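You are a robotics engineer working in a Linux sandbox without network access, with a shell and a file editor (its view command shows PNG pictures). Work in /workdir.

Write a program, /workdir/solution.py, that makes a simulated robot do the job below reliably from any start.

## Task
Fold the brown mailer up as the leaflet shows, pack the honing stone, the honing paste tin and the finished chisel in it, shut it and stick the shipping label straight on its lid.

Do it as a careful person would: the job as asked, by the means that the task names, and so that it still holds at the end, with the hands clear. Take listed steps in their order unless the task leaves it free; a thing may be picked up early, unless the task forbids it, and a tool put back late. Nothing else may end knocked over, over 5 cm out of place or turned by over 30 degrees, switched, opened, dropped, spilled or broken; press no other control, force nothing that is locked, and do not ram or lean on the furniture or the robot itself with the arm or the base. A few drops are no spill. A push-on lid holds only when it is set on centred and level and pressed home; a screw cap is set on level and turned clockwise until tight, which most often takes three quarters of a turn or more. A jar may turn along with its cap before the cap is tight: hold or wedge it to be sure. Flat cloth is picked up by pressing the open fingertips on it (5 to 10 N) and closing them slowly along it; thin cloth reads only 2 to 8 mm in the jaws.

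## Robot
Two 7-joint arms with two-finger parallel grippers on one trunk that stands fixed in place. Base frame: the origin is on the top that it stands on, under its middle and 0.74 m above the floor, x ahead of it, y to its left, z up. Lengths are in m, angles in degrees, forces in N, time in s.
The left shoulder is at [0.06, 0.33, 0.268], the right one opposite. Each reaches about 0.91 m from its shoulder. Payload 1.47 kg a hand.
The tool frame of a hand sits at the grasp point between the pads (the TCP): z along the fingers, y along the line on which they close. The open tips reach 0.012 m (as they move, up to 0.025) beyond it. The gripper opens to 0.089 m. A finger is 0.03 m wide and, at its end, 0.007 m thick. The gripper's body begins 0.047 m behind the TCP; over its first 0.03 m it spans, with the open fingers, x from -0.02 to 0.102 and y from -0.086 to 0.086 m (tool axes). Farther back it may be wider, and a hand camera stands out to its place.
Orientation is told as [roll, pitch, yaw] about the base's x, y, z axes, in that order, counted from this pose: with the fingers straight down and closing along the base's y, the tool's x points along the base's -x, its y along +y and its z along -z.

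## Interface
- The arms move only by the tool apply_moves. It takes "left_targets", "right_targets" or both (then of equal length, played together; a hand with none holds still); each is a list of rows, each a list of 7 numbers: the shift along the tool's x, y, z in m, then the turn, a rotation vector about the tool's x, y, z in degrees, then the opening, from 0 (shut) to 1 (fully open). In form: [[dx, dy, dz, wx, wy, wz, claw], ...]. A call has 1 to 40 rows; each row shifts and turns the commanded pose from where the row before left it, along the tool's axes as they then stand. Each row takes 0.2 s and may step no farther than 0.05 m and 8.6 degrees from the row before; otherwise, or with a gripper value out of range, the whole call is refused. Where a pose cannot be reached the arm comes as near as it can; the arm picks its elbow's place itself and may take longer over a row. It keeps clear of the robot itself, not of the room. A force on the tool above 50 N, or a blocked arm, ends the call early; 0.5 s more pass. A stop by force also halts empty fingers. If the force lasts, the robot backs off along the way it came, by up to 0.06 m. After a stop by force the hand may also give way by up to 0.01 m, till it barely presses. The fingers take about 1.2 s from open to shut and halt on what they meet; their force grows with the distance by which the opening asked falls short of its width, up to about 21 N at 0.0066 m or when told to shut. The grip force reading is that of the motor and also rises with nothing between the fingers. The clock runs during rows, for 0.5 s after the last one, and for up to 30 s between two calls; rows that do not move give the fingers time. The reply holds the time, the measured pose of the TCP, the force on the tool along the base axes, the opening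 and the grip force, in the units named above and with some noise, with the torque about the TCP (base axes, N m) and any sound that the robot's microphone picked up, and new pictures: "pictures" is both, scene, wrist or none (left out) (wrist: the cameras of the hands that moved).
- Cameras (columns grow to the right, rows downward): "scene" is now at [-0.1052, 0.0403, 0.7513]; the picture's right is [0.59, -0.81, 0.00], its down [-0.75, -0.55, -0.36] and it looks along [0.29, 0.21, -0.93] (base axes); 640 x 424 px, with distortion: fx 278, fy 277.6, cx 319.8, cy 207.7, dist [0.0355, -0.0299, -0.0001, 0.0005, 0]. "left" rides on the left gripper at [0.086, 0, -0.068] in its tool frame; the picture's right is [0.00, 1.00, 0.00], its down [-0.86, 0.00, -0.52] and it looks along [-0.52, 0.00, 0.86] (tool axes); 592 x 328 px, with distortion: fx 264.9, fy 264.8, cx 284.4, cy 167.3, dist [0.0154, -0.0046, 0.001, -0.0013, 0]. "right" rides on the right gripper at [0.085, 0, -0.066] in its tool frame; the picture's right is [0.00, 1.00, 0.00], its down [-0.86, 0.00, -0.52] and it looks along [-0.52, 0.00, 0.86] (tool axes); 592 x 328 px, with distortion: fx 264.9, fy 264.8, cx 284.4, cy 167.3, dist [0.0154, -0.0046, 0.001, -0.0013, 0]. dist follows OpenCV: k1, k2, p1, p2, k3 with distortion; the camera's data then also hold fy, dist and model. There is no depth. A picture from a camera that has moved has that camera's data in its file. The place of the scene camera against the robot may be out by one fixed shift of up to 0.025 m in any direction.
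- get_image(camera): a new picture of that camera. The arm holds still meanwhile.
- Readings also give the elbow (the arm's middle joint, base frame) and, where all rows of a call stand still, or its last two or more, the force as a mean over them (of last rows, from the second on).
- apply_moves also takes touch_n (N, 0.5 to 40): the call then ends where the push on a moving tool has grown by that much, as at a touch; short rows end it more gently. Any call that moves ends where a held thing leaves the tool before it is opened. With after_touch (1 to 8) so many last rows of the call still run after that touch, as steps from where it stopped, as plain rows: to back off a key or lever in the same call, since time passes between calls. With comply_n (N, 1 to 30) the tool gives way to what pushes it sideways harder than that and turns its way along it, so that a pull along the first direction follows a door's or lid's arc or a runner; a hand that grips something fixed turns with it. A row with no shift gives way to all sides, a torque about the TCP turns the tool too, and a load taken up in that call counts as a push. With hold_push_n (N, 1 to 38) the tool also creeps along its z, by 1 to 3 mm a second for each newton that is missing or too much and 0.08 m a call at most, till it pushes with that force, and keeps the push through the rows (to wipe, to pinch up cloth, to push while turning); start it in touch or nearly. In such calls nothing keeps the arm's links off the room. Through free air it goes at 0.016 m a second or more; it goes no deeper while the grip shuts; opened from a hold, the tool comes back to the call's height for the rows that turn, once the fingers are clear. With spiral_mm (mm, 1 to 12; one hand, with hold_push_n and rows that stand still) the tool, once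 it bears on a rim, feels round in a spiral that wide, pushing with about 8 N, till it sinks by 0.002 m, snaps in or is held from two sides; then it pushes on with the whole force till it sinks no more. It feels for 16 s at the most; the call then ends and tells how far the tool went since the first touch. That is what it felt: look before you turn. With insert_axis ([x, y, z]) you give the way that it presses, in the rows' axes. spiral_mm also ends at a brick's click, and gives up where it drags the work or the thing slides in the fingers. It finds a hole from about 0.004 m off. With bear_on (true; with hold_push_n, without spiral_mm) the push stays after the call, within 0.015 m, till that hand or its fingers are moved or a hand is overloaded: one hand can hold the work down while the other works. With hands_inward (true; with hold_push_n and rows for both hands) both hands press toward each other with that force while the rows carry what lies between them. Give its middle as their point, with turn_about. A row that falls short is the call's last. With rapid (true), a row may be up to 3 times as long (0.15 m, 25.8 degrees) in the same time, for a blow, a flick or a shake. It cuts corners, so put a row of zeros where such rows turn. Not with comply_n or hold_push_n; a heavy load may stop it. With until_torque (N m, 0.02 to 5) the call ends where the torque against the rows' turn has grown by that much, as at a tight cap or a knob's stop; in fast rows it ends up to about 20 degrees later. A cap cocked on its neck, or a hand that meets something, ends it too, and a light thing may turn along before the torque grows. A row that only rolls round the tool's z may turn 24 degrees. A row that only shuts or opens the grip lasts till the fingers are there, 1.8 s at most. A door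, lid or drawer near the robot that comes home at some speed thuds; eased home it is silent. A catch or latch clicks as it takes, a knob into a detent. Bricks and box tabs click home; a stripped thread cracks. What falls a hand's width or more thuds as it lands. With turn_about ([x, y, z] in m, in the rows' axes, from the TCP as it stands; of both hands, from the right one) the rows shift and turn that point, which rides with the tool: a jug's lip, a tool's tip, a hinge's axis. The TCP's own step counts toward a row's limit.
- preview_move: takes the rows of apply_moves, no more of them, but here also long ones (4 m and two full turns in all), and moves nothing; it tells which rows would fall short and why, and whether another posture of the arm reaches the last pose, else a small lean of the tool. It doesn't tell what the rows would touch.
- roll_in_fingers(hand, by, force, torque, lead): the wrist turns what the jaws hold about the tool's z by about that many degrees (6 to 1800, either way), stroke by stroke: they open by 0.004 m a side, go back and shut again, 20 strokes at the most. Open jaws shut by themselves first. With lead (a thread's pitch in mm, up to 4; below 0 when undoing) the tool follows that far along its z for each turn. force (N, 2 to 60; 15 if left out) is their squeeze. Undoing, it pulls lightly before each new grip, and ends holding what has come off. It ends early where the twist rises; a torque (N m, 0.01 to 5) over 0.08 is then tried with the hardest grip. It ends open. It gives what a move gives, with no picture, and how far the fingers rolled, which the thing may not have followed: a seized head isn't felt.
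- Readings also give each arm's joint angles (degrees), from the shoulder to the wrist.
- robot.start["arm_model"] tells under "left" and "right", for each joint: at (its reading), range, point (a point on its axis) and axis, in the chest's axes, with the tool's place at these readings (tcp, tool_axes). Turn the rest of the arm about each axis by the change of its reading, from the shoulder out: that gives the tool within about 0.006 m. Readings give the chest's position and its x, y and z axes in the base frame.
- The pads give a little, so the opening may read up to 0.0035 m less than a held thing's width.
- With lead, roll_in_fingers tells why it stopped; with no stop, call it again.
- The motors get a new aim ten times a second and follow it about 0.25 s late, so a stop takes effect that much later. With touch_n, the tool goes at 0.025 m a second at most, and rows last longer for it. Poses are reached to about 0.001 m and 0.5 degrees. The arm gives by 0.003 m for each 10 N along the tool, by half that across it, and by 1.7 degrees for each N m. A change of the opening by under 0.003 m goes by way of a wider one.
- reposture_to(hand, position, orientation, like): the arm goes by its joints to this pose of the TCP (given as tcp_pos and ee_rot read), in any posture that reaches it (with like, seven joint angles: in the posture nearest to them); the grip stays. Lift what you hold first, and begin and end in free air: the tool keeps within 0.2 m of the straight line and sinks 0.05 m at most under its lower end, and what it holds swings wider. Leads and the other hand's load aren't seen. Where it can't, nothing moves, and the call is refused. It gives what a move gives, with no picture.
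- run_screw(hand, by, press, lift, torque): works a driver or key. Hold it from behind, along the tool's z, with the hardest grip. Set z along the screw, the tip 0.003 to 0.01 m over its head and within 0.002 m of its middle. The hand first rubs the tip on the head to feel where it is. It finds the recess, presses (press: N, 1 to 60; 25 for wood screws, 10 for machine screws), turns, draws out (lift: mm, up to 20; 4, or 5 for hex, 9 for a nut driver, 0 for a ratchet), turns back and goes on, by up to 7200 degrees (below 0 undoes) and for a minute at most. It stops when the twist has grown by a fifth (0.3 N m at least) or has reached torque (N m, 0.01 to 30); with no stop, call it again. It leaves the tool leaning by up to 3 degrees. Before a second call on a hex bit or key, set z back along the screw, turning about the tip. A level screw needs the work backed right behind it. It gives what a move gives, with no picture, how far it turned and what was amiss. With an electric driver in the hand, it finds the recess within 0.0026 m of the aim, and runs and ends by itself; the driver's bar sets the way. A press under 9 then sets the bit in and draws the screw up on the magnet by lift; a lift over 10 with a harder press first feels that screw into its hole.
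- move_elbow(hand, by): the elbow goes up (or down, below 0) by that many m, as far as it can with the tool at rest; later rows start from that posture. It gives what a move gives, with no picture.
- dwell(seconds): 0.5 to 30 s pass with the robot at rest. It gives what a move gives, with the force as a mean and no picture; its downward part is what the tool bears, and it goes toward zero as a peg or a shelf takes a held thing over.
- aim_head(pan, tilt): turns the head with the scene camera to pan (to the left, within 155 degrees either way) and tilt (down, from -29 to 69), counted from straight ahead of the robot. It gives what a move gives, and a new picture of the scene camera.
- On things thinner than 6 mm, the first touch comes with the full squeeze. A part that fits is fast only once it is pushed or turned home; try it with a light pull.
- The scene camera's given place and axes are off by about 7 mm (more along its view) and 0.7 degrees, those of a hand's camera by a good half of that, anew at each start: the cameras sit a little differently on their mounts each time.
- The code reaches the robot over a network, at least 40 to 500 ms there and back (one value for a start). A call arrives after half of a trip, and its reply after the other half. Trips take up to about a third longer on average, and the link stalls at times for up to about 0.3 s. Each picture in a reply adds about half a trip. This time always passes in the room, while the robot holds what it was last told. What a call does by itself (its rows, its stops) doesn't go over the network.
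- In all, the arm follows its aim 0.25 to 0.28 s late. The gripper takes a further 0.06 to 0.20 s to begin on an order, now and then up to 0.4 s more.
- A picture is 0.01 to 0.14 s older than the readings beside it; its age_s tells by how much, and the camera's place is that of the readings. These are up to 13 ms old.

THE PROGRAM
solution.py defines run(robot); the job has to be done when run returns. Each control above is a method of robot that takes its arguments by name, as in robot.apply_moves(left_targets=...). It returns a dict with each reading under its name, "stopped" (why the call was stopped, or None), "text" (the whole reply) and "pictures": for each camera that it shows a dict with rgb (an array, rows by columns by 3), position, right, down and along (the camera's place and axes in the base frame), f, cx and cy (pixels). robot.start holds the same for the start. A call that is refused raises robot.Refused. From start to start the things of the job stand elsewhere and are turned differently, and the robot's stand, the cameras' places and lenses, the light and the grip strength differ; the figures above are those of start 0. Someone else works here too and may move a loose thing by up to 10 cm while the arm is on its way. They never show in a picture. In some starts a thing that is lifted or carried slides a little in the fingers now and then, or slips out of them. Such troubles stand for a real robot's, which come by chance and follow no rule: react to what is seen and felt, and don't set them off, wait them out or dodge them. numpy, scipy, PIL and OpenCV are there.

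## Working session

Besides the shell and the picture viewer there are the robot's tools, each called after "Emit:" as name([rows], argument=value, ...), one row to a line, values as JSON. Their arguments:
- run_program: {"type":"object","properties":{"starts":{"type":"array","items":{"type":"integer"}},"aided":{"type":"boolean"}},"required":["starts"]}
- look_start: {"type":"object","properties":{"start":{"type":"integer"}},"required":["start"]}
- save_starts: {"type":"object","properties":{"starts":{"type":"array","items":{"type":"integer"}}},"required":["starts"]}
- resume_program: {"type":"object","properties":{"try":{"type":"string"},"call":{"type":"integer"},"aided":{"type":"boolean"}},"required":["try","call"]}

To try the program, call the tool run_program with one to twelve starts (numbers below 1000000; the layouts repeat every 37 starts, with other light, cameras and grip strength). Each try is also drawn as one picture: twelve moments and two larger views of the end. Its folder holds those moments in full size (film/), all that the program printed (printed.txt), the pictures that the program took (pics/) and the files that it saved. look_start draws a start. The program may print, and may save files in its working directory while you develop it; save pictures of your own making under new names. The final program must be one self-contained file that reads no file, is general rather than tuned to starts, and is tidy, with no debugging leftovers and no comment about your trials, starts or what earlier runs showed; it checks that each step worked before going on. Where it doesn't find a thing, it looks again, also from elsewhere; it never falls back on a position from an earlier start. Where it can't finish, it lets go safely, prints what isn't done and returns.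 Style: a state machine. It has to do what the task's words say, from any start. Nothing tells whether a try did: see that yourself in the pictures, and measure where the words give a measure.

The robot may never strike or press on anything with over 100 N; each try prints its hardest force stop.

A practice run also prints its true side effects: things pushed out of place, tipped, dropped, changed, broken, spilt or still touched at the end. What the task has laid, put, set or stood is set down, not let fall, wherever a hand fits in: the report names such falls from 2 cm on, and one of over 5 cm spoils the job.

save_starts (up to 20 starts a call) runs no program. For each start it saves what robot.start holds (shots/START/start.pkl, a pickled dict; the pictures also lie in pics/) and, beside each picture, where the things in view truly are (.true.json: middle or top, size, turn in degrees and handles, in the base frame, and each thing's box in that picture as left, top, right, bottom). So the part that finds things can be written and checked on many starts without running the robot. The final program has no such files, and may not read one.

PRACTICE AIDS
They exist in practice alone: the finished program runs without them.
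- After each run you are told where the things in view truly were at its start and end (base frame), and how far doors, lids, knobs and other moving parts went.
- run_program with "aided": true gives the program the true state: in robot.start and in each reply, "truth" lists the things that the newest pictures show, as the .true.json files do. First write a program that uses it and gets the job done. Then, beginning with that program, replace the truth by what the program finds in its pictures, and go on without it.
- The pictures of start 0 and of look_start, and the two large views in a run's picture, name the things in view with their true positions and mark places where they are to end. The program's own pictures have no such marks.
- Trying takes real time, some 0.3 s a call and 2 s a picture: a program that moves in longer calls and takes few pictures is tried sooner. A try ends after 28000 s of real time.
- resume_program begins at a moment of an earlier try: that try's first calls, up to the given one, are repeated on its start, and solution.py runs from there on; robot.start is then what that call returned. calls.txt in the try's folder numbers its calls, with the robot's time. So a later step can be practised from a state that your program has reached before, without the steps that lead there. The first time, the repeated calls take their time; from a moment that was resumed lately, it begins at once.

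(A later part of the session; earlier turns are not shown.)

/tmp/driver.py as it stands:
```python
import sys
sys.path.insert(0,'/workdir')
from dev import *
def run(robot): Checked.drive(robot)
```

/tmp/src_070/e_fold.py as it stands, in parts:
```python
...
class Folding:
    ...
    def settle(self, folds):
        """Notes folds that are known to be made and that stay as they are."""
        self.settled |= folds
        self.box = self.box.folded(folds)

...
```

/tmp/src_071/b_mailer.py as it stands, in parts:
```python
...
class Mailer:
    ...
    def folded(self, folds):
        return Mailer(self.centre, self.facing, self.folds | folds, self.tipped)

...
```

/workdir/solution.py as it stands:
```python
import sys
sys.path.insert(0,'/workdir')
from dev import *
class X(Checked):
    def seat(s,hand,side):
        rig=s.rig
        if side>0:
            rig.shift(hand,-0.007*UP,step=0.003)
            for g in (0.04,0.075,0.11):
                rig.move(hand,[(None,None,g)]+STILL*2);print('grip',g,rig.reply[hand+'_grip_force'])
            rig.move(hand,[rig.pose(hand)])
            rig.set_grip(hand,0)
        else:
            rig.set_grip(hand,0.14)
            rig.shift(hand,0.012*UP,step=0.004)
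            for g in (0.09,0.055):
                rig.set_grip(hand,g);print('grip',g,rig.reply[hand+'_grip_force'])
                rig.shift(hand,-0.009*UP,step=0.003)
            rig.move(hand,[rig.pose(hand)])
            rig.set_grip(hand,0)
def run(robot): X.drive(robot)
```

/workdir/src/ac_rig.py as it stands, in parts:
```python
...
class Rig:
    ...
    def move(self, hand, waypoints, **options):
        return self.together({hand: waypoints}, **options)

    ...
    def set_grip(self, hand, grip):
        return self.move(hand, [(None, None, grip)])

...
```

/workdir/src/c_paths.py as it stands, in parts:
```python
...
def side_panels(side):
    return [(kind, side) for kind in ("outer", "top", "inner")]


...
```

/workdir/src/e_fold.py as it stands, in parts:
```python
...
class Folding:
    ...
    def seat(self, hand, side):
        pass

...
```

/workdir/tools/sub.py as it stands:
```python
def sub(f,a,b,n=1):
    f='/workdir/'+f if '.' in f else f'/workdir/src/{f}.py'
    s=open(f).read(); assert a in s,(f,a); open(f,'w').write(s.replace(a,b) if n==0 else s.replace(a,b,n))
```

```bash
cd /workdir; cat > /tmp/e6.py <<'EOF'
import sys;sys.path.insert(0,'/workdir/tools')
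from sub import sub
sub('e_fold','''        self.seat(hand, side)
''','''        self.stroke_home(hand)
''')
sub('e_fold','''    def seat(self, hand, side):
        pass
''','''    def stroke_home(self, hand):
        """Strokes the inner wall down with a light grip, till its tabs click."""
        rig, clicks, place = self.rig, self.rig.clicks, self.rig.aim[hand][0]
        for grip in (0.09, 0.07, 0.05):
            rig.set_grip(hand, 0.14)
            rig.move(hand, [(place + 0.013 * UP,)], step=0.005)
            rig.set_grip(hand, grip)
            rig.move(hand, [(place + 0.001 * UP,)] + STILL * 5, step=0.003)
            if rig.clicks > clicks:
                break
        rig.set_grip(hand, 0.14)
        rig.move(hand, [(place,)])
        rig.set_grip(hand, 0)
''')
sub('e_fold','''dict(zip(side_panels(side), (90, 76, 104))))''','''{("top", side): 76, ("inner", side): 104})''')
sub('e_fold','''        self.settle({("front ear", side): 90, ("back ear", side): 90, "front": 89, "back": 84})
''','''        self.settle({("front ear", side): 90, ("back ear", side): 90, "front": 89, "back": 84})
        self.box = self.box.folded({("outer", side): 90})
''')
EOF
python /tmp/e6.py; cp /tmp/driver.py solution.py; sed -n '/def fold_side/,/def stroke_home/p' src/e_fold.py | tail -22; timeout 500 python tools/fake.py 8 12 2>&1 | cut -c1-330
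```

```text
        way = side_path(box, side)
        if rig.move(hand, way[11:], step=0.015, touch_n=18):
            raise Failed("a side would not roll in")
        shut = on_side_wall(box, side)
        rig.move(hand, [(way[-1][0] + (shut[0] - way[-1][0]) * part, None, way[-1][2] * (1 - part))
                        for part in (0.2, 0.4, 0.6, 0.8, 1)] + STILL * 3)
        self.engage(hand, "side wall", 0.3, 0.075)
        for force in (8, 14, 20):
            if rig.width(hand) > ROLLED_WIDTH:
                rig.push(hand, STILL * 6, side * box.y, force)
        if rig.width(hand) > ROLLED_WIDTH:
            raise Failed("the tabs of a side did not reach their slots")
        clicks = rig.clicks
        self.stroke_home(hand)
        self.settle({("front ear", side): 90, ("back ear", side): 90, "front": 89, "back": 84})
        self.box = self.box.folded({("outer", side): 90})
        if not self.is_rolled(-side):
            self.let_go(holder)
            rig.lift_elbow(hand)
        self.see_side(side, clicks)

    def stroke_home(self, hand):
12 12s 1 8 1 li(0.39,0.12,0,s-1,0.24) fr(0.39,0.12,0,s-1,0.00) ba(0.39,0.12,0,s-1,0.00) e(0.39,0.12,0,s1,0.00) e(0.39,0.12,0,s-1,0.02) si(0.39,0.12,0,s1,0.00) w(0.39,0.12,0,s1,0.05) w(0.39,0.12,0,s-1,0.00) tu(0.39,0.12,0,s1,0.00) fi(0.39,0.12,0,s1,0.02)
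8 20s 1 0 1 li(0.36,0.16,10,s-1,0.14) fr(0.35,0.12,-10,s-1,0.13) ba(0.35,0.12,-10,s-1,0.06) e(0.33,0.12,-10,s1,0.04) e(0.33,0.08,20,s-1,0.08) si(0.33,0.08,0,s1,0.04) w(0.28,0.20,-30,s1,0.25) w(0.30,0.16,0,s-1,0.27) tu(0.30,0.16,0,s1,0.00) fi(0.30,0.16,0,s1,0.02)
    ok 12 724s robot, 46s cpu, swings 100 ['hisel']
    ok 8 790s robot, 57s cpu, swings 109 ['hisel']
```

```bash
cd /workdir; rm -rf /tmp/src_074; cp -r src /tmp/src_074; cat solution.py
```

```text
import sys
sys.path.insert(0,'/workdir')
from dev import *
def run(robot): Checked.drive(robot)
```

Emit:
run_program(starts=[82,86,85,91,130,80,102,51,52,58,59,99], aided=true)

```text
start 82: the program ran to its end; ended at 1032 s after 578 calls; force stops 0; side effects: none; picture: runs/074_start82/film.png
truly, at the start (base frame, m): brown mailer middle [0.231, 0.17, 0.002], turned 118.0 degrees; honing stone middle [0.13, -0.204, 0.009], turned 6.0 degrees; brown mailer inside top [0.227, 0.168, 0.003], turned 118.0 degrees; honing paste tin middle [0.28, -0.258, 0.009], turned 125.0 degrees; finished chisel middle [0.196, -0.118, 0.01], turned 174.0 degrees; shipping label middle [0.085, 0.523, 0.075], turned 109.0 degrees; brown mailer left inner wall middle [0.331, -0.014, 0.002], turned to 0.0 degrees (shut 90.0, open 0.0); brown mailer left wall top middle [0.314, 0.016, 0.002], turned to 0.0 degrees (shut 90.0, open 0.0); brown mailer left front ear middle [0.375, 0.097, 0.002], turned to -0.0 degrees (shut 90.0, open 0.0); brown mailer right front ear middle [0.248, 0.33, 0.002], turned to -0.0 degrees (shut 90.0, open 0.0); brown mailer left outer wall middle [0.298, 0.047, 0.002], turned to 0.0 degrees (shut 90.0, open 0.0); brown mailer front wall middle [0.313, 0.214, 0.002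], turned to 0.0 degrees (shut 90.0, open 0.0); brown mailer left back ear middle [0.213, 0.01, 0.002], turned to 0.0 degrees (shut 90.0, open 0.0); brown mailer right outer wall middle [0.164, 0.293, 0.002], turned to 0.0 degrees (shut 90.0, open 0.0); brown mailer right wall top middle [0.148, 0.324, 0.002], turned to 0.0 degrees (shut 90.0, open 0.0); brown mailer right inner wall middle [0.131, 0.354, 0.002], turned to 0.0 degrees (shut 90.0, open 0.0)
truly, at the end (base frame, m): shipping label middle [0.313, 0.19, 0.064], turned 91.0 degrees; brown mailer left wall top middle [0.318, 0.061, 0.065], turned to 83.3 degrees (shut 90.0, open 0.0); brown mailer right wall top middle [0.313, 0.271, 0.065], turned to 84.7 degrees (shut 90.0, open 0.0); brown mailer left lid wing middle [0.314, 0.068, 0.039], turned to 89.1 degrees (shut 90.0, open 0.0); brown mailer right lid wing middle [0.309, 0.263, 0.039], turned to 89.1 degrees (shut 90.0, open 0.0); brown mailer left outer wall middle [0.318, 0.057, 0.033], turned to 89.6 degrees (shut 90.0, open 0.0); brown mailer left inner wall middle [0.318, 0.064, 0.034], turned to 96.0 degrees (shut 90.0, open 0.0); brown mailer right outer wall middle [0.313, 0.274, 0.033], turned to 89.6 degrees (shut 90.0, open 0.0); brown mailer right inner wall middle [0.314, 0.267, 0.034], turned to 94.6 degrees (shut 90.0, open 0.0); brown mailer lid middle [0.311, 0.166, 0.062], turned to 94.7 degrees (shut 90.0, open 0.0); brown mailer front wall middle [0.378, 0.167, 0.033], turned to 89.4 degrees (shut 90.0, open 0.0); brown mailer tuck flap middle [0.373, 0.167, 0.032], turned to 84.5 degrees (shut 90.0, open 0.0); brown mailer back wall middle [0.253, 0.164, 0.033], turned to 87.5 degrees (shut 90.0, open 0.0)
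truly, parts that move: brown mailer left inner wall turns from 90 (shut) to 0 (open) degrees: 0 at the start, 0 to 109.2 on the way, 96 at the end; brown mailer left wall top turns from 90 (shut) to 0 (open) degrees: 0 at the start, -0.7 to 92.7 on the way, 83.3 at the end; brown mailer left front ear turns from 90 (shut) to 0 (open) degrees: -0 at the start, -66.3 to 166.9 on the way, 89.5 at the end; brown mailer right front ear turns from 90 (shut) to 0 (open) degrees: -0 at the start, -66.3 to 164 on the way, 89.5 at the end; brown mailer left outer wall turns from 90 (shut) to 0 (open) degrees: 0 at the start, -0.1 to 90.4 on the way, 89.6 at the end; brown mailer front wall turns from 90 (shut) to 0 (open) degrees: 0 at the start, 0 to 161.2 on the way, 89.4 at the end; brown mailer left back ear turns from 90 (shut) to 0 (open) degrees: 0 at the start, -3 to 171.8 on the way, 89.5 at the end; brown mailer right outer wall turns from 90 (shut) to 0 (open) degrees: 0 at the start, 0 to 90.4 on the way, 89.6 at the end
calls 578 cpu 217

start 86: the program ran to its end; ended at 1034 s after 557 calls; force stops 0; side effects: none; picture: runs/074_start86/film.png
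truly, at the start (base frame, m): brown mailer middle [0.27, 0.108, 0.002], turned 91.0 degrees; honing stone middle [0.118, -0.136, 0.009], turned -94.0 degrees; brown mailer inside top [0.266, 0.108, 0.003], turned 91.0 degrees; honing paste tin middle [0.273, -0.35, 0.009], turned -53.0 degrees; finished chisel middle [0.355, -0.15, 0.01], turned -85.0 degrees; shipping label middle [0.258, 0.521, 0.075], turned 118.0 degrees; brown mailer right front ear middle [0.359, 0.242, 0.002], turned to -0.0 degrees (shut 90.0, open 0.0); brown mailer left front ear middle [0.364, -0.023, 0.002], turned to -0.0 degrees (shut 90.0, open 0.0); brown mailer left inner wall middle [0.273, -0.101, 0.002], turned to 0.0 degrees (shut 90.0, open 0.0); brown mailer right inner wall middle [0.266, 0.317, 0.002], turned to 0.0 degrees (shut 90.0, open 0.0); brown mailer right wall top middle [0.267, 0.283, 0.002], turned to 0.0 degrees (shut 90.0, open 0.0); brown mailer left wall top middle [0.273, -0.067, 0.002], turned to 0.0 degrees (shut 90.0, open 0.0); brown mailer right outer wall middle [0.268, 0.248, 0.002], turned to 0.0 degrees (shut 90.0, open 0.0); brown mailer left outer wall middle [0.272, -0.032, 0.002], turned to 0.0 degrees (shut 90.0, open 0.0); brown mailer front wall middle [0.363, 0.11, 0.002], turned to 0.0 degrees (shut 90.0, open 0.0); label feeder middle [0.229, 0.505, 0.038], turned 118.0 degrees
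truly, at the end (base frame, m): shipping label middle [0.361, 0.188, 0.064], turned 90.0 degrees; brown mailer left wall top middle [0.362, 0.057, 0.065], turned to 81.9 degrees (shut 90.0, open 0.0); brown mailer right wall top middle [0.36, 0.267, 0.065], turned to 81.1 degrees (shut 90.0, open 0.0); brown mailer left lid wing middle [0.357, 0.065, 0.039], turned to 89.1 degrees (shut 90.0, open 0.0); brown mailer right lid wing middle [0.355, 0.26, 0.039], turned to 89.1 degrees (shut 90.0, open 0.0); brown mailer left outer wall middle [0.362, 0.054, 0.033], turned to 89.6 degrees (shut 90.0, open 0.0); brown mailer left inner wall middle [0.362, 0.061, 0.034], turned to 97.3 degrees (shut 90.0, open 0.0); brown mailer right outer wall middle [0.36, 0.271, 0.033], turned to 89.6 degrees (shut 90.0, open 0.0); brown mailer right inner wall middle [0.36, 0.264, 0.035], turned to 98.2 degrees (shut 90.0, open 0.0); brown mailer lid middle [0.356, 0.162, 0.062], turned to 95.3 degrees (shut 90.0, open 0.0); brown mailer front wall middle [0.423, 0.163, 0.033], turned to 89.4 degrees (shut 90.0, open 0.0); brown mailer tuck flap middle [0.417, 0.163, 0.032], turned to 83.8 degrees (shut 90.0, open 0.0); brown mailer back wall middle [0.298, 0.162, 0.033], turned to 86.9 degrees (shut 90.0, open 0.0); label feeder middle [0.229, 0.505, 0.038], turned 118.0 degrees
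truly, parts that move: brown mailer right front ear turns from 90 (shut) to 0 (open) degrees: -0 at the start, -70.8 to 166 on the way, 89.5 at the end; brown mailer left front ear turns from 90 (shut) to 0 (open) degrees: -0 at the start, -70.8 to 166.8 on the way, 89.5 at the end; brown mailer left inner wall turns from 90 (shut) to 0 (open) degrees: 0 at the start, 0 to 109.2 on the way, 97.3 at the end; brown mailer right inner wall turns from 90 (shut) to 0 (open) degrees: 0 at the start, 0 to 109.9 on the way, 98.2 at the end; brown mailer right wall top turns from 90 (shut) to 0 (open) degrees: 0 at the start, 0 to 88.9 on the way, 81.1 at the end; brown mailer left wall top turns from 90 (shut) to 0 (open) degrees: 0 at the start, -0.6 to 91 on the way, 81.9 at the end; brown mailer right outer wall turns from 90 (shut) to 0 (open) degrees: 0 at the start, 0 to 90.4 on the way, 89.6 at the end; brown mailer left outer wall turns from 90 (shut) to 0 (open) degrees: 0 at the start, -0.1 to 90.4 on the way, 89.6 at the end
calls 557 cpu 201

start 85: the program ran to its end; ended at 1466 s after 596 calls; force stops 0; side effects: none; picture: runs/074_start85/film.png
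truly, at the start (base frame, m): brown mailer middle [0.215, 0.133, 0.002], turned 91.0 degrees; honing stone middle [0.268, -0.192, 0.009], turned 72.0 degrees; brown mailer inside top [0.211, 0.133, 0.003], turned 91.0 degrees; honing paste tin middle [0.23, -0.328, 0.009], turned -178.0 degrees; finished chisel middle [0.059, -0.226, 0.01], turned 180.0 degrees; shipping label middle [0.013, 0.495, 0.075], turned 119.0 degrees; brown mailer left front ear middle [0.31, 0.002, 0.002], turned to -0.0 degrees (shut 90.0, open 0.0); brown mailer left inner wall middle [0.22, -0.076, 0.002], turned to 0.0 degrees (shut 90.0, open 0.0); brown mailer right front ear middle [0.304, 0.267, 0.002], turned to -0.0 degrees (shut 90.0, open 0.0); brown mailer left wall top middle [0.219, -0.042, 0.002], turned to 0.0 degrees (shut 90.0, open 0.0); brown mailer left outer wall middle [0.219, -0.007, 0.002], turned to 0.0 degrees (shut 90.0, open 0.0); brown mailer front wall middle [0.308, 0.135, 0.002], turned to 0.0 degrees (shut 90.0, open 0.0); brown mailer right outer wall middle [0.212, 0.273, 0.002], turned to 0.0 degrees (shut 90.0, open 0.0); brown mailer right wall top middle [0.212, 0.307, 0.002], turned to 0.0 degrees (shut 90.0, open 0.0); brown mailer right inner wall middle [0.211, 0.342, 0.002], turned to 0.0 degrees (shut 90.0, open 0.0); brown mailer left back ear middle [0.127, -0.002, 0.002], turned to 0.0 degrees (shut 90.0, open 0.0)
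truly, at the end (base frame, m): brown mailer middle [0.476, 0.466, -0.65], turned -1.0 degrees; honing stone middle [0.336, -0.327, 0.009], turned -90.0 degrees; brown mailer inside top [0.476, 0.462, -0.648], turned -1.0 degrees; honing paste tin middle [0.23, -0.328, 0.009], turned -178.0 degrees; finished chisel middle [0.059, -0.226, 0.01], turned 180.0 degrees; shipping label middle [0.013, 0.495, 0.075], turned 119.0 degrees
truly, parts that move: brown mailer left front ear turns from 90 (shut) to 0 (open) degrees: -0 at the start, -68.3 to 166.6 on the way, 89.5 at the end; brown mailer left inner wall turns from 90 (shut) to 0 (open) degrees: 0 at the start, 0 to 109.6 on the way, 98.5 at the end; brown mailer right front ear turns from 90 (shut) to 0 (open) degrees: -0 at the start, -68.3 to 167.5 on the way, 89.2 at the end; brown mailer left wall top turns from 90 (shut) to 0 (open) degrees: 0 at the start, -0.6 to 89 on the way, 80.8 at the end; brown mailer left outer wall turns from 90 (shut) to 0 (open) degrees: 0 at the start, -0.4 to 90.4 on the way, 89.6 at the end; brown mailer front wall turns from 90 (shut) to 0 (open) degrees: 0 at the start, 0 to 161.8 on the way, 88.3 at the end; brown mailer right outer wall turns from 90 (shut) to 0 (open) degrees: 0 at the start, 0 to 90.4 on the way, 85.6 at the end; brown mailer right wall top turns from 90 (shut) to 0 (open) degrees: 0 at the start, 0 to 78.7 on the way, 49.3 at the end
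calls 596 cpu 722 trouble: the mailer is not seen as it should be | trouble: the mailer is not seen as it should be | trouble: the mailer was not found | trouble: the mailer is not seen as it should be | trouble: the mailer is not seen as it should be | trouble: the mailer was not found | trouble: the mailer is not seen as it should be | trouble: the mailer is not seen as it should be | trouble: the mailer was not

start 91: the program ran to its end; ended at 1177 s after 583 calls; force stops 0; side effects: none; picture: runs/074_start91/film.png
truly, at the start (base frame, m): brown mailer middle [0.175, 0.077, 0.002], turned 90.0 degrees; honing stone middle [0.254, -0.266, 0.009], turned -151.0 degrees; brown mailer inside top [0.171, 0.077, 0.003], turned 90.0 degrees; honing paste tin middle [0.24, -0.409, 0.009], turned -148.0 degrees; finished chisel middle [0.207, -0.193, 0.01], turned -176.0 degrees; shipping label middle [0.253, 0.489, 0.075], turned 66.0 degrees; brown mailer right front ear middle [0.266, 0.209, 0.002], turned to -0.0 degrees (shut 90.0, open 0.0); brown mailer front wall middle [0.267, 0.077, 0.002], turned to 0.0 degrees (shut 90.0, open 0.0); brown mailer left front ear middle [0.266, -0.056, 0.002], turned to -0.0 degrees (shut 90.0, open 0.0); brown mailer right outer wall middle [0.175, 0.217, 0.002], turned to 0.0 degrees (shut 90.0, open 0.0); brown mailer left inner wall middle [0.175, -0.133, 0.002], turned to 0.0 degrees (shut 90.0, open 0.0); brown mailer right wall top middle [0.175, 0.251, 0.002], turned to 0.0 degrees (shut 90.0, open 0.0); brown mailer left wall top middle [0.175, -0.098, 0.002], turned to 0.0 degrees (shut 90.0, open 0.0); brown mailer right inner wall middle [0.175, 0.286, 0.002], turned to 0.0 degrees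 (shut 90.0, open 0.0); brown mailer left outer wall middle [0.175, -0.063, 0.002], turned to 0.0 degrees (shut 90.0, open 0.0); brown mailer right back ear middle [0.083, 0.209, 0.002], turned to 0.0 degrees (shut 90.0, open 0.0)
truly, at the end (base frame, m): shipping label middle [0.303, 0.186, 0.064], turned 91.0 degrees; brown mailer left wall top middle [0.309, 0.056, 0.065], turned to 85.9 degrees (shut 90.0, open 0.0); brown mailer right wall top middle [0.304, 0.266, 0.065], turned to 85.4 degrees (shut 90.0, open 0.0); brown mailer left lid wing middle [0.305, 0.064, 0.039], turned to 89.1 degrees (shut 90.0, open 0.0); brown mailer left outer wall middle [0.309, 0.053, 0.033], turned to 89.6 degrees (shut 90.0, open 0.0); brown mailer right lid wing middle [0.301, 0.258, 0.039], turned to 89.1 degrees (shut 90.0, open 0.0); brown mailer left inner wall middle [0.309, 0.06, 0.034], turned to 93.4 degrees (shut 90.0, open 0.0); brown mailer right outer wall middle [0.304, 0.27, 0.033], turned to 89.6 degrees (shut 90.0, open 0.0); brown mailer right inner wall middle [0.304, 0.263, 0.034], turned to 93.9 degrees (shut 90.0, open 0.0); brown mailer lid middle [0.303, 0.161, 0.062], turned to 94.1 degrees (shut 90.0, open 0.0); brown mailer front wall middle [0.368, 0.163, 0.033], turned to 91.1 degrees (shut 90.0, open 0.0); brown mailer tuck flap middle [0.364, 0.162, 0.032], turned to 85.2 degrees (shut 90.0, open 0.0); brown mailer back wall middle [0.244, 0.16, 0.033], turned to 88.1 degrees (shut 90.0, open 0.0); label feeder middle [0.223, 0.502, 0.038], turned 66.0 degrees
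truly, parts that move: brown mailer right front ear turns from 90 (shut) to 0 (open) degrees: -0 at the start, -73.9 to 164.7 on the way, 89.6 at the end; brown mailer front wall turns from 90 (shut) to 0 (open) degrees: 0 at the start, 0 to 162.7 on the way, 91.1 at the end; brown mailer left front ear turns from 90 (shut) to 0 (open) degrees: -0 at the start, -73.9 to 168 on the way, 89.6 at the end; brown mailer right outer wall turns from 90 (shut) to 0 (open) degrees: 0 at the start, 0 to 90.4 on the way, 89.6 at the end; brown mailer left inner wall turns from 90 (shut) to 0 (open) degrees: 0 at the start, 0 to 109 on the way, 93.4 at the end; brown mailer right wall top turns from 90 (shut) to 0 (open) degrees: 0 at the start, 0 to 98.4 on the way, 85.4 at the end; brown mailer left wall top turns from 90 (shut) to 0 (open) degrees: 0 at the start, -0.6 to 97.9 on the way, 85.9 at the end; brown mailer right inner wall turns from 90 (shut) to 0 (open) degrees: 0 at the start, 0 to 107.1 on the way, 93.9 at the end
calls 583 cpu 225

start 130: the program ran to its end; ended at 464 s after 293 calls; force stops 2, the hardest at 58 N; side effects: none; picture: runs/074_start130/film.png
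truly, at the start (base frame, m): brown mailer middle [0.282, -0.25, 0.002], turned 87.0 degrees; honing stone middle [0.137, -0.692, 0.009], turned 142.0 degrees; brown mailer inside top [0.278, -0.25, 0.003], turned 87.0 degrees; honing paste tin middle [0.302, -0.718, 0.009], turned -114.0 degrees; finished chisel middle [0.215, -0.505, 0.01], turned 156.0 degrees; shipping label middle [0.21, 0.183, 0.075], turned 121.0 degrees; brown mailer right front ear middle [0.38, -0.122, 0.002], turned to -0.0 degrees (shut 90.0, open 0.0); brown mailer right inner wall middle [0.292, -0.041, 0.002], turned to 0.0 degrees (shut 90.0, open 0.0); brown mailer right wall top middle [0.29, -0.075, 0.002], turned to 0.0 degrees (shut 90.0, open 0.0); brown mailer right outer wall middle [0.289, -0.11, 0.002], turned to 0.0 degrees (shut 90.0, open 0.0); brown mailer front wall middle [0.374, -0.254, 0.002], turned to 0.0 degrees (shut 90.0, open 0.0); maple dowel middle [0.137, -1.022, 0.033], turned 90.0 degrees; brown mailer right back ear middle [0.197, -0.113, 0.002], turned to 0.0 degrees (shut 90.0, open 0.0); label feeder middle [0.182, 0.166, 0.038], turned 121.0 degrees; maple dowel middle [0.137, -1.064, 0.033], turned 90.0 degrees
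truly, at the end (base frame, m): brown mailer middle [0.325, -0.122, 0.002], turned 87.0 degrees; honing stone middle [0.137, -0.692, 0.009], turned 142.0 degrees; brown mailer inside top [0.321, -0.122, 0.003], turned 87.0 degrees; honing paste tin middle [0.302, -0.718, 0.009], turned -114.0 degrees; finished chisel middle [0.261, -0.538, 0.01], turned 180.0 degrees; shipping label middle [0.21, 0.183, 0.075], turned 121.0 degrees; brown mailer right lid wing middle [0.233, -0.006, 0.116], turned to 53.9 degrees (shut 90.0, open 0.0); brown mailer right front ear middle [0.366, -0.019, 0.032], turned to 88.3 degrees (shut 90.0, open 0.0); brown mailer left front ear middle [0.354, -0.231, 0.032], turned to 86.0 degrees (shut 90.0, open 0.0); brown mailer left lid wing middle [0.202, -0.236, 0.111], turned to 0.2 degrees (shut 90.0, open 0.0); brown mailer right back ear middle [0.274, -0.012, 0.042], turned to 85.7 degrees (shut 90.0, open 0.0); brown mailer tuck flap middle [0.183, -0.115, 0.193], turned to 0.6 degrees (shut 90.0, open 0.0); brown mailer front wall middle [0.387, -0.126, 0.033], turned to 88.8 degrees (shut 90.0, open 0.0); brown mailer left back ear middle [0.263, -0.224, 0.042], turned to 90.0 degrees (shut 90.0, open 0.0); brown mailer right wall top middle [0.335, 0.052, 0.002], turned to -0.2 degrees (shut 90.0, open 0.0); brown mailer right outer wall middle [0.333, 0.017, 0.002], turned to 0.2 degrees (shut 90.0, open 0.0)
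truly, parts that move: brown mailer right front ear turns from 90 (shut) to 0 (open) degrees: -0 at the start, -59.1 to 164.1 on the way, 88.3 at the end; brown mailer right inner wall turns from 90 (shut) to 0 (open) degrees: 0 at the start, 0 to 0.8 on the way, 0.4 at the end; brown mailer right wall top turns from 90 (shut) to 0 (open) degrees: 0 at the start, -0.7 to 0 on the way, -0.2 at the end; brown mailer right outer wall turns from 90 (shut) to 0 (open) degrees: 0 at the start, -0.2 to 4 on the way, 0.2 at the end; brown mailer front wall turns from 90 (shut) to 0 (open) degrees: 0 at the start, 0 to 159 on the way, 88.8 at the end; brown mailer right back ear turns from 90 (shut) to 0 (open) degrees: 0 at the start, -3.2 to 164.1 on the way, 85.7 at the end; brown mailer left inner wall turns from 90 (shut) to 0 (open) degrees: 0 at the start, 0 to 0.1 on the way, 0.1 at the end; brown mailer left wall top turns from 90 (shut) to 0 (open) degrees: 0 at the start, 0 to 0.1 on the way, 0.1 at the end
calls 293 cpu 142 trouble: a move ended early: stopped in row 3 (left hand): the force o | trouble: a move ended early: stopped in row 2 (left hand): the force o | trouble: a finger landed on the back ear | trouble: a finger landed on the back ear | gave up at the step: fold_side -1 | not done: folding the mailer up | not done: packing the honing stone | not done: packing the honing paste tin | not done: packing th

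start 80: the program ran to its end; ended at 958 s after 574 calls; force stops 0; side effects: none; picture: runs/074_start80/film.png
truly, at the start (base frame, m): brown mailer middle [0.213, -0.167, 0.002], turned 85.0 degrees; honing stone middle [0.105, -0.613, 0.009], turned 50.0 degrees; brown mailer inside top [0.209, -0.166, 0.003], turned 85.0 degrees; honing paste tin middle [0.304, -0.721, 0.009], turned 176.0 degrees; finished chisel middle [0.177, -0.487, 0.01], turned 21.0 degrees; shipping label middle [0.213, 0.191, 0.075], turned 92.0 degrees; brown mailer right front ear middle [0.317, -0.043, 0.002], turned to -0.0 degrees (shut 90.0, open 0.0); brown mailer front wall middle [0.305, -0.175, 0.002], turned to 0.0 degrees (shut 90.0, open 0.0); brown mailer right outer wall middle [0.226, -0.027, 0.002], turned to 0.0 degrees (shut 90.0, open 0.0); brown mailer right wall top middle [0.229, 0.007, 0.002], turned to 0.0 degrees (shut 90.0, open 0.0); brown mailer right inner wall middle [0.233, 0.042, 0.002], turned to 0.0 degrees (shut 90.0, open 0.0); brown mailer left front ear middle [0.292, -0.307, 0.002], turned to -0.0 degrees (shut 90.0, open 0.0); brown mailer right back ear middle [0.134, -0.026, 0.002], turned to 0.0 degrees (shut 90.0, open 0.0); label feeder middle [0.18, 0.19, 0.038], turned 92.0 degrees; brown mailer back wall middle [0.12, -0.158, 0.002], turned to -0.0 degrees (shut 90.0, open 0.0); brown mailer left outer wall middle [0.2, -0.306, 0.002], turned to 0.0 degrees (shut 90.0, open 0.0)
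truly, at the end (base frame, m): shipping label middle [0.272, -0.018, 0.064], turned 120.0 degrees; brown mailer left wall top middle [0.336, -0.13, 0.065], turned to 81.2 degrees (shut 90.0, open 0.0); brown mailer left lid wing middle [0.328, -0.125, 0.039], turned to 89.1 degrees (shut 90.0, open 0.0); brown mailer left outer wall middle [0.337, -0.133, 0.033], turned to 89.6 degrees (shut 90.0, open 0.0); brown mailer left inner wall middle [0.334, -0.127, 0.035], turned to 98.1 degrees (shut 90.0, open 0.0); brown mailer right wall top middle [0.232, 0.053, 0.065], turned to 82.2 degrees (shut 90.0, open 0.0); brown mailer front wall middle [0.338, -0.007, 0.033], turned to 88.1 degrees (shut 90.0, open 0.0); brown mailer tuck flap middle [0.333, -0.01, 0.032], turned to 84.7 degrees (shut 90.0, open 0.0); brown mailer right front ear middle [0.262, 0.07, 0.033], turned to 89.5 degrees (shut 90.0, open 0.0); brown mailer lid middle [0.28, -0.04, 0.062], turned to 94.5 degrees (shut 90.0, open 0.0); brown mailer right lid wing middle [0.232, 0.044, 0.039], turned to 89.1 degrees (shut 90.0, open 0.0); brown mailer right inner wall middle [0.234, 0.05, 0.034], turned to 97.1 degrees (shut 90.0, open 0.0); brown mailer right outer wall middle [0.23, 0.056, 0.033], turned to 89.6 degrees (shut 90.0, open 0.0); brown mailer back wall middle [0.229, -0.069, 0.033], turned to 87.7 degrees (shut 90.0, open 0.0); label feeder middle [0.18, 0.19, 0.038], turned 92.0 degrees
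truly, parts that move: brown mailer right front ear turns from 90 (shut) to 0 (open) degrees: -0 at the start, -62.3 to 163.5 on the way, 89.5 at the end; brown mailer front wall turns from 90 (shut) to 0 (open) degrees: 0 at the start, 0 to 159.8 on the way, 88.1 at the end; brown mailer right outer wall turns from 90 (shut) to 0 (open) degrees: 0 at the start, -0.1 to 90.4 on the way, 89.6 at the end; brown mailer right wall top turns from 90 (shut) to 0 (open) degrees: 0 at the start, -0.8 to 91.7 on the way, 82.2 at the end; brown mailer right inner wall turns from 90 (shut) to 0 (open) degrees: 0 at the start, 0 to 108.7 on the way, 97.1 at the end; brown mailer left front ear turns from 90 (shut) to 0 (open) degrees: -0 at the start, -62.3 to 164.6 on the way, 89.5 at the end; brown mailer right back ear turns from 90 (shut) to 0 (open) degrees: 0 at the start, -2.9 to 165.8 on the way, 89.5 at the end; brown mailer back wall turns from 90 (shut) to 0 (open) degrees: -0 at the start, -0.3 to 137.7 on the way, 87.7 at the end
calls 574 cpu 241

start 102: the program ran to its end; ended at 1209 s after 580 calls; force stops 0; side effects: none; picture: runs/074_start102/film.png
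truly, at the start (base frame, m): brown mailer middle [0.231, 0.133, 0.002], turned 77.0 degrees; honing stone middle [0.227, -0.298, 0.009], turned 166.0 degrees; brown mailer inside top [0.227, 0.134, 0.003], turned 77.0 degrees; honing paste tin middle [0.231, -0.175, 0.009], turned 32.0 degrees; finished chisel middle [0.117, -0.179, 0.01], turned -128.0 degrees; shipping label middle [0.285, 0.556, 0.075], turned 102.0 degrees; brown mailer left front ear middle [0.29, -0.017, 0.002], turned to -0.0 degrees (shut 90.0, open 0.0); brown mailer right front ear middle [0.35, 0.241, 0.002], turned to -0.0 degrees (shut 90.0, open 0.0); brown mailer right wall top middle [0.27, 0.303, 0.002], turned to 0.0 degrees (shut 90.0, open 0.0); brown mailer right outer wall middle [0.262, 0.269, 0.002], turned to 0.0 degrees (shut 90.0, open 0.0); brown mailer right inner wall middle [0.278, 0.337, 0.002], turned to 0.0 degrees (shut 90.0, open 0.0); brown mailer front wall middle [0.321, 0.112, 0.002], turned to 0.0 degrees (shut 90.0, open 0.0); brown mailer left outer wall middle [0.199, -0.004, 0.002], turned to 0.0 degrees (shut 90.0, open 0.0); brown mailer left wall top middle [0.191, -0.038, 0.002], turned to 0.0 degrees (shut 90.0, open 0.0); brown mailer right back ear middle [0.171, 0.283, 0.002], turned to 0.0 degrees (shut 90.0, open 0.0); brown mailer left inner wall middle [0.183, -0.071, 0.002], turned to 0.0 degrees (shut 90.0, open 0.0)
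truly, at the end (base frame, m): shipping label middle [0.308, 0.189, 0.064], turned 91.0 degrees; brown mailer left wall top middle [0.314, 0.057, 0.065], turned to 82.9 degrees (shut 90.0, open 0.0); brown mailer right wall top middle [0.31, 0.267, 0.065], turned to 81.7 degrees (shut 90.0, open 0.0); brown mailer left lid wing middle [0.31, 0.065, 0.039], turned to 89.1 degrees (shut 90.0, open 0.0); brown mailer right lid wing middle [0.306, 0.26, 0.039], turned to 89.1 degrees (shut 90.0, open 0.0); brown mailer left outer wall middle [0.314, 0.054, 0.033], turned to 89.6 degrees (shut 90.0, open 0.0); brown mailer left inner wall middle [0.314, 0.061, 0.034], turned to 96.4 degrees (shut 90.0, open 0.0); brown mailer right outer wall middle [0.31, 0.271, 0.033], turned to 89.6 degrees (shut 90.0, open 0.0); brown mailer right inner wall middle [0.31, 0.264, 0.035], turned to 97.6 degrees (shut 90.0, open 0.0); brown mailer lid middle [0.308, 0.162, 0.062], turned to 94.3 degrees (shut 90.0, open 0.0); brown mailer front wall middle [0.373, 0.164, 0.033], turned to 91.0 degrees (shut 90.0, open 0.0); brown mailer tuck flap middle [0.369, 0.163, 0.032], turned to 85.0 degrees (shut 90.0, open 0.0); brown mailer back wall middle [0.249, 0.161, 0.033], turned to 87.9 degrees (shut 90.0, open 0.0); label feeder middle [0.253, 0.55, 0.038], turned 102.0 degrees
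truly, parts that move: brown mailer left front ear turns from 90 (shut) to 0 (open) degrees: -0 at the start, -75.8 to 167 on the way, 89.6 at the end; brown mailer right front ear turns from 90 (shut) to 0 (open) degrees: -0 at the start, -75.8 to 164.8 on the way, 89.6 at the end; brown mailer right wall top turns from 90 (shut) to 0 (open) degrees: 0 at the start, 0 to 86.6 on the way, 81.7 at the end; brown mailer right outer wall turns from 90 (shut) to 0 (open) degrees: 0 at the start, 0 to 90.4 on the way, 89.6 at the end; brown mailer right inner wall turns from 90 (shut) to 0 (open) degrees: 0 at the start, 0 to 110.3 on the way, 97.6 at the end; brown mailer front wall turns from 90 (shut) to 0 (open) degrees: 0 at the start, 0 to 163 on the way, 91 at the end; brown mailer left outer wall turns from 90 (shut) to 0 (open) degrees: 0 at the start, -0.5 to 90.5 on the way, 89.6 at the end; brown mailer left wall top turns from 90 (shut) to 0 (open) degrees: 0 at the start, -0.6 to 92.1 on the way, 82.9 at the end
calls 580 cpu 216

start 51: the program ran to its end; ended at 971 s after 606 calls; force stops 0; side effects: none; picture: runs/074_start51/film.png
truly, at the start (base frame, m): brown mailer middle [0.263, -0.182, 0.002], turned 94.0 degrees; honing stone middle [0.176, -0.418, 0.009], turned 134.0 degrees; brown mailer inside top [0.259, -0.183, 0.003], turned 94.0 degrees; honing paste tin middle [0.203, -0.529, 0.009], turned 24.0 degrees; finished chisel middle [0.326, -0.555, 0.01], turned -80.0 degrees; shipping label middle [0.035, 0.137, 0.075], turned 67.0 degrees; brown mailer right front ear middle [0.345, -0.044, 0.002], turned to -0.0 degrees (shut 90.0, open 0.0); brown mailer front wall middle [0.356, -0.176, 0.002], turned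 to 0.0 degrees (shut 90.0, open 0.0); brown mailer right outer wall middle [0.253, -0.043, 0.002], turned to 0.0 degrees (shut 90.0, open 0.0); brown mailer right wall top middle [0.251, -0.008, 0.002], turned to 0.0 degrees (shut 90.0, open 0.0); brown mailer right inner wall middle [0.248, 0.026, 0.002], turned to 0.0 degrees (shut 90.0, open 0.0); maple dowel middle [0.137, -0.922, 0.033], turned 90.0 degrees; brown mailer left front ear middle [0.364, -0.308, 0.002], turned to -0.0 degrees (shut 90.0, open 0.0); maple dowel middle [0.137, -0.964, 0.033], turned 90.0 degrees; brown mailer right back ear middle [0.162, -0.057, 0.002], turned to 0.0 degrees (shut 90.0, open 0.0); maple dowel middle [0.137, -1.006, 0.033], turned 90.0 degrees
truly, at the end (base frame, m): shipping label middle [0.31, -0.096, 0.064], turned 89.0 degrees; brown mailer right wall top middle [0.314, -0.017, 0.065], turned to 82.0 degrees (shut 90.0, open 0.0); brown mailer left wall top middle [0.31, -0.227, 0.065], turned to 81.8 degrees (shut 90.0, open 0.0); brown mailer right lid wing middle [0.31, -0.025, 0.039], turned to 89.1 degrees (shut 90.0, open 0.0); brown mailer right outer wall middle [0.315, -0.014, 0.033], turned to 89.6 degrees (shut 90.0, open 0.0); brown mailer left lid wing middle [0.306, -0.219, 0.039], turned to 89.1 degrees (shut 90.0, open 0.0); brown mailer right inner wall middle [0.314, -0.021, 0.034], turned to 97.3 degrees (shut 90.0, open 0.0); brown mailer left outer wall middle [0.31, -0.231, 0.033], turned to 89.6 degrees (shut 90.0, open 0.0); brown mailer left inner wall middle [0.31, -0.224, 0.034], turned to 97.4 degrees (shut 90.0, open 0.0); brown mailer lid middle [0.308, -0.122, 0.062], turned to 95.0 degrees (shut 90.0, open 0.0); brown mailer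 front wall middle [0.374, -0.123, 0.033], turned to 88.7 degrees (shut 90.0, open 0.0); brown mailer tuck flap middle [0.369, -0.123, 0.032], turned to 84.1 degrees (shut 90.0, open 0.0); brown mailer back wall middle [0.249, -0.121, 0.033], turned to 87.2 degrees (shut 90.0, open 0.0)
truly, parts that move: brown mailer right front ear turns from 90 (shut) to 0 (open) degrees: -0 at the start, -61 to 165.1 on the way, 89.5 at the end; brown mailer front wall turns from 90 (shut) to 0 (open) degrees: 0 at the start, 0 to 159.8 on the way, 88.7 at the end; brown mailer right outer wall turns from 90 (shut) to 0 (open) degrees: 0 at the start, -0.7 to 90.4 on the way, 89.6 at the end; brown mailer right wall top turns from 90 (shut) to 0 (open) degrees: 0 at the start, -0.6 to 89.5 on the way, 82 at the end; brown mailer right inner wall turns from 90 (shut) to 0 (open) degrees: 0 at the start, 0 to 108.9 on the way, 97.3 at the end; brown mailer left front ear turns from 90 (shut) to 0 (open) degrees: -0 at the start, -61 to 166.1 on the way, 89.5 at the end; brown mailer right back ear turns from 90 (shut) to 0 (open) degrees: 0 at the start, -2.9 to 165.2 on the way, 89.5 at the end; brown mailer left inner wall turns from 90 (shut) to 0 (open) degrees: 0 at the start, 0 to 108.5 on the way, 97.4 at the end
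calls 606 cpu 225 trouble: the front wall did not come up

start 52: the program ran to its end; ended at 1199 s after 619 calls; force stops 0; side effects: none; picture: runs/074_start52/film.png
truly, at the start (base frame, m): brown mailer middle [0.237, 0.201, 0.002], turned 74.0 degrees; honing stone middle [0.031, -0.202, 0.009], turned -32.0 degrees; brown mailer inside top [0.233, 0.202, 0.003], turned 74.0 degrees; honing paste tin middle [0.273, -0.227, 0.009], turned 37.0 degrees; finished chisel middle [0.193, -0.101, 0.01], turned 21.0 degrees; shipping label middle [0.034, 0.541, 0.075], turned 115.0 degrees; brown mailer right inner wall middle [0.295, 0.402, 0.002], turned to 0.0 degrees (shut 90.0, open 0.0); brown mailer right front ear middle [0.362, 0.303, 0.002], turned to -0.0 degrees (shut 90.0, open 0.0); brown mailer right wall top middle [0.285, 0.369, 0.002], turned to 0.0 degrees (shut 90.0, open 0.0); brown mailer right outer wall middle [0.276, 0.335, 0.002], turned to 0.0 degrees (shut 90.0, open 0.0); brown mailer right back ear middle [0.185, 0.354, 0.002], turned to 0.0 degrees (shut 90.0, open 0.0); brown mailer left front ear middle [0.288, 0.048, 0.002], turned to -0.0 degrees (shut 90.0, open 0.0); brown mailer front wall middle [0.326, 0.175, 0.002], turned to 0.0 degrees (shut 90.0, open 0.0); brown mailer right lid wing middle [0.092, 0.368, 0.002], turned to 0.0 degrees (shut 90.0, open 0.0); brown mailer left outer wall middle [0.198, 0.066, 0.002], turned to 0.0 degrees (shut 90.0, open 0.0); brown mailer left wall top middle [0.188, 0.033, 0.002], turned to 0.0 degrees (shut 90.0, open 0.0)
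truly, at the end (base frame, m): shipping label middle [0.302, 0.19, 0.064], turned 90.0 degrees; brown mailer left wall top middle [0.308, 0.057, 0.065], turned to 81.6 degrees (shut 90.0, open 0.0); brown mailer right wall top middle [0.305, 0.267, 0.065], turned to 82.1 degrees (shut 90.0, open 0.0); brown mailer left lid wing middle [0.304, 0.064, 0.039], turned to 89.1 degrees (shut 90.0, open 0.0); brown mailer right lid wing middle [0.301, 0.259, 0.039], turned to 89.1 degrees (shut 90.0, open 0.0); brown mailer left outer wall middle [0.308, 0.053, 0.033], turned to 89.6 degrees (shut 90.0, open 0.0); brown mailer left inner wall middle [0.308, 0.06, 0.035], turned to 97.6 degrees (shut 90.0, open 0.0); brown mailer right outer wall middle [0.305, 0.27, 0.033], turned to 89.6 degrees (shut 90.0, open 0.0); brown mailer right inner wall middle [0.305, 0.263, 0.034], turned to 97.2 degrees (shut 90.0, open 0.0); brown mailer lid middle [0.303, 0.162, 0.062], turned to 94.2 degrees (shut 90.0, open 0.0); brown mailer front wall middle [0.368, 0.163, 0.033], turned to 89.9 degrees (shut 90.0, open 0.0); brown mailer tuck flap middle [0.363, 0.163, 0.032], turned to 85.0 degrees (shut 90.0, open 0.0); brown mailer back wall middle [0.244, 0.161, 0.033], turned to 88.0 degrees (shut 90.0, open 0.0)
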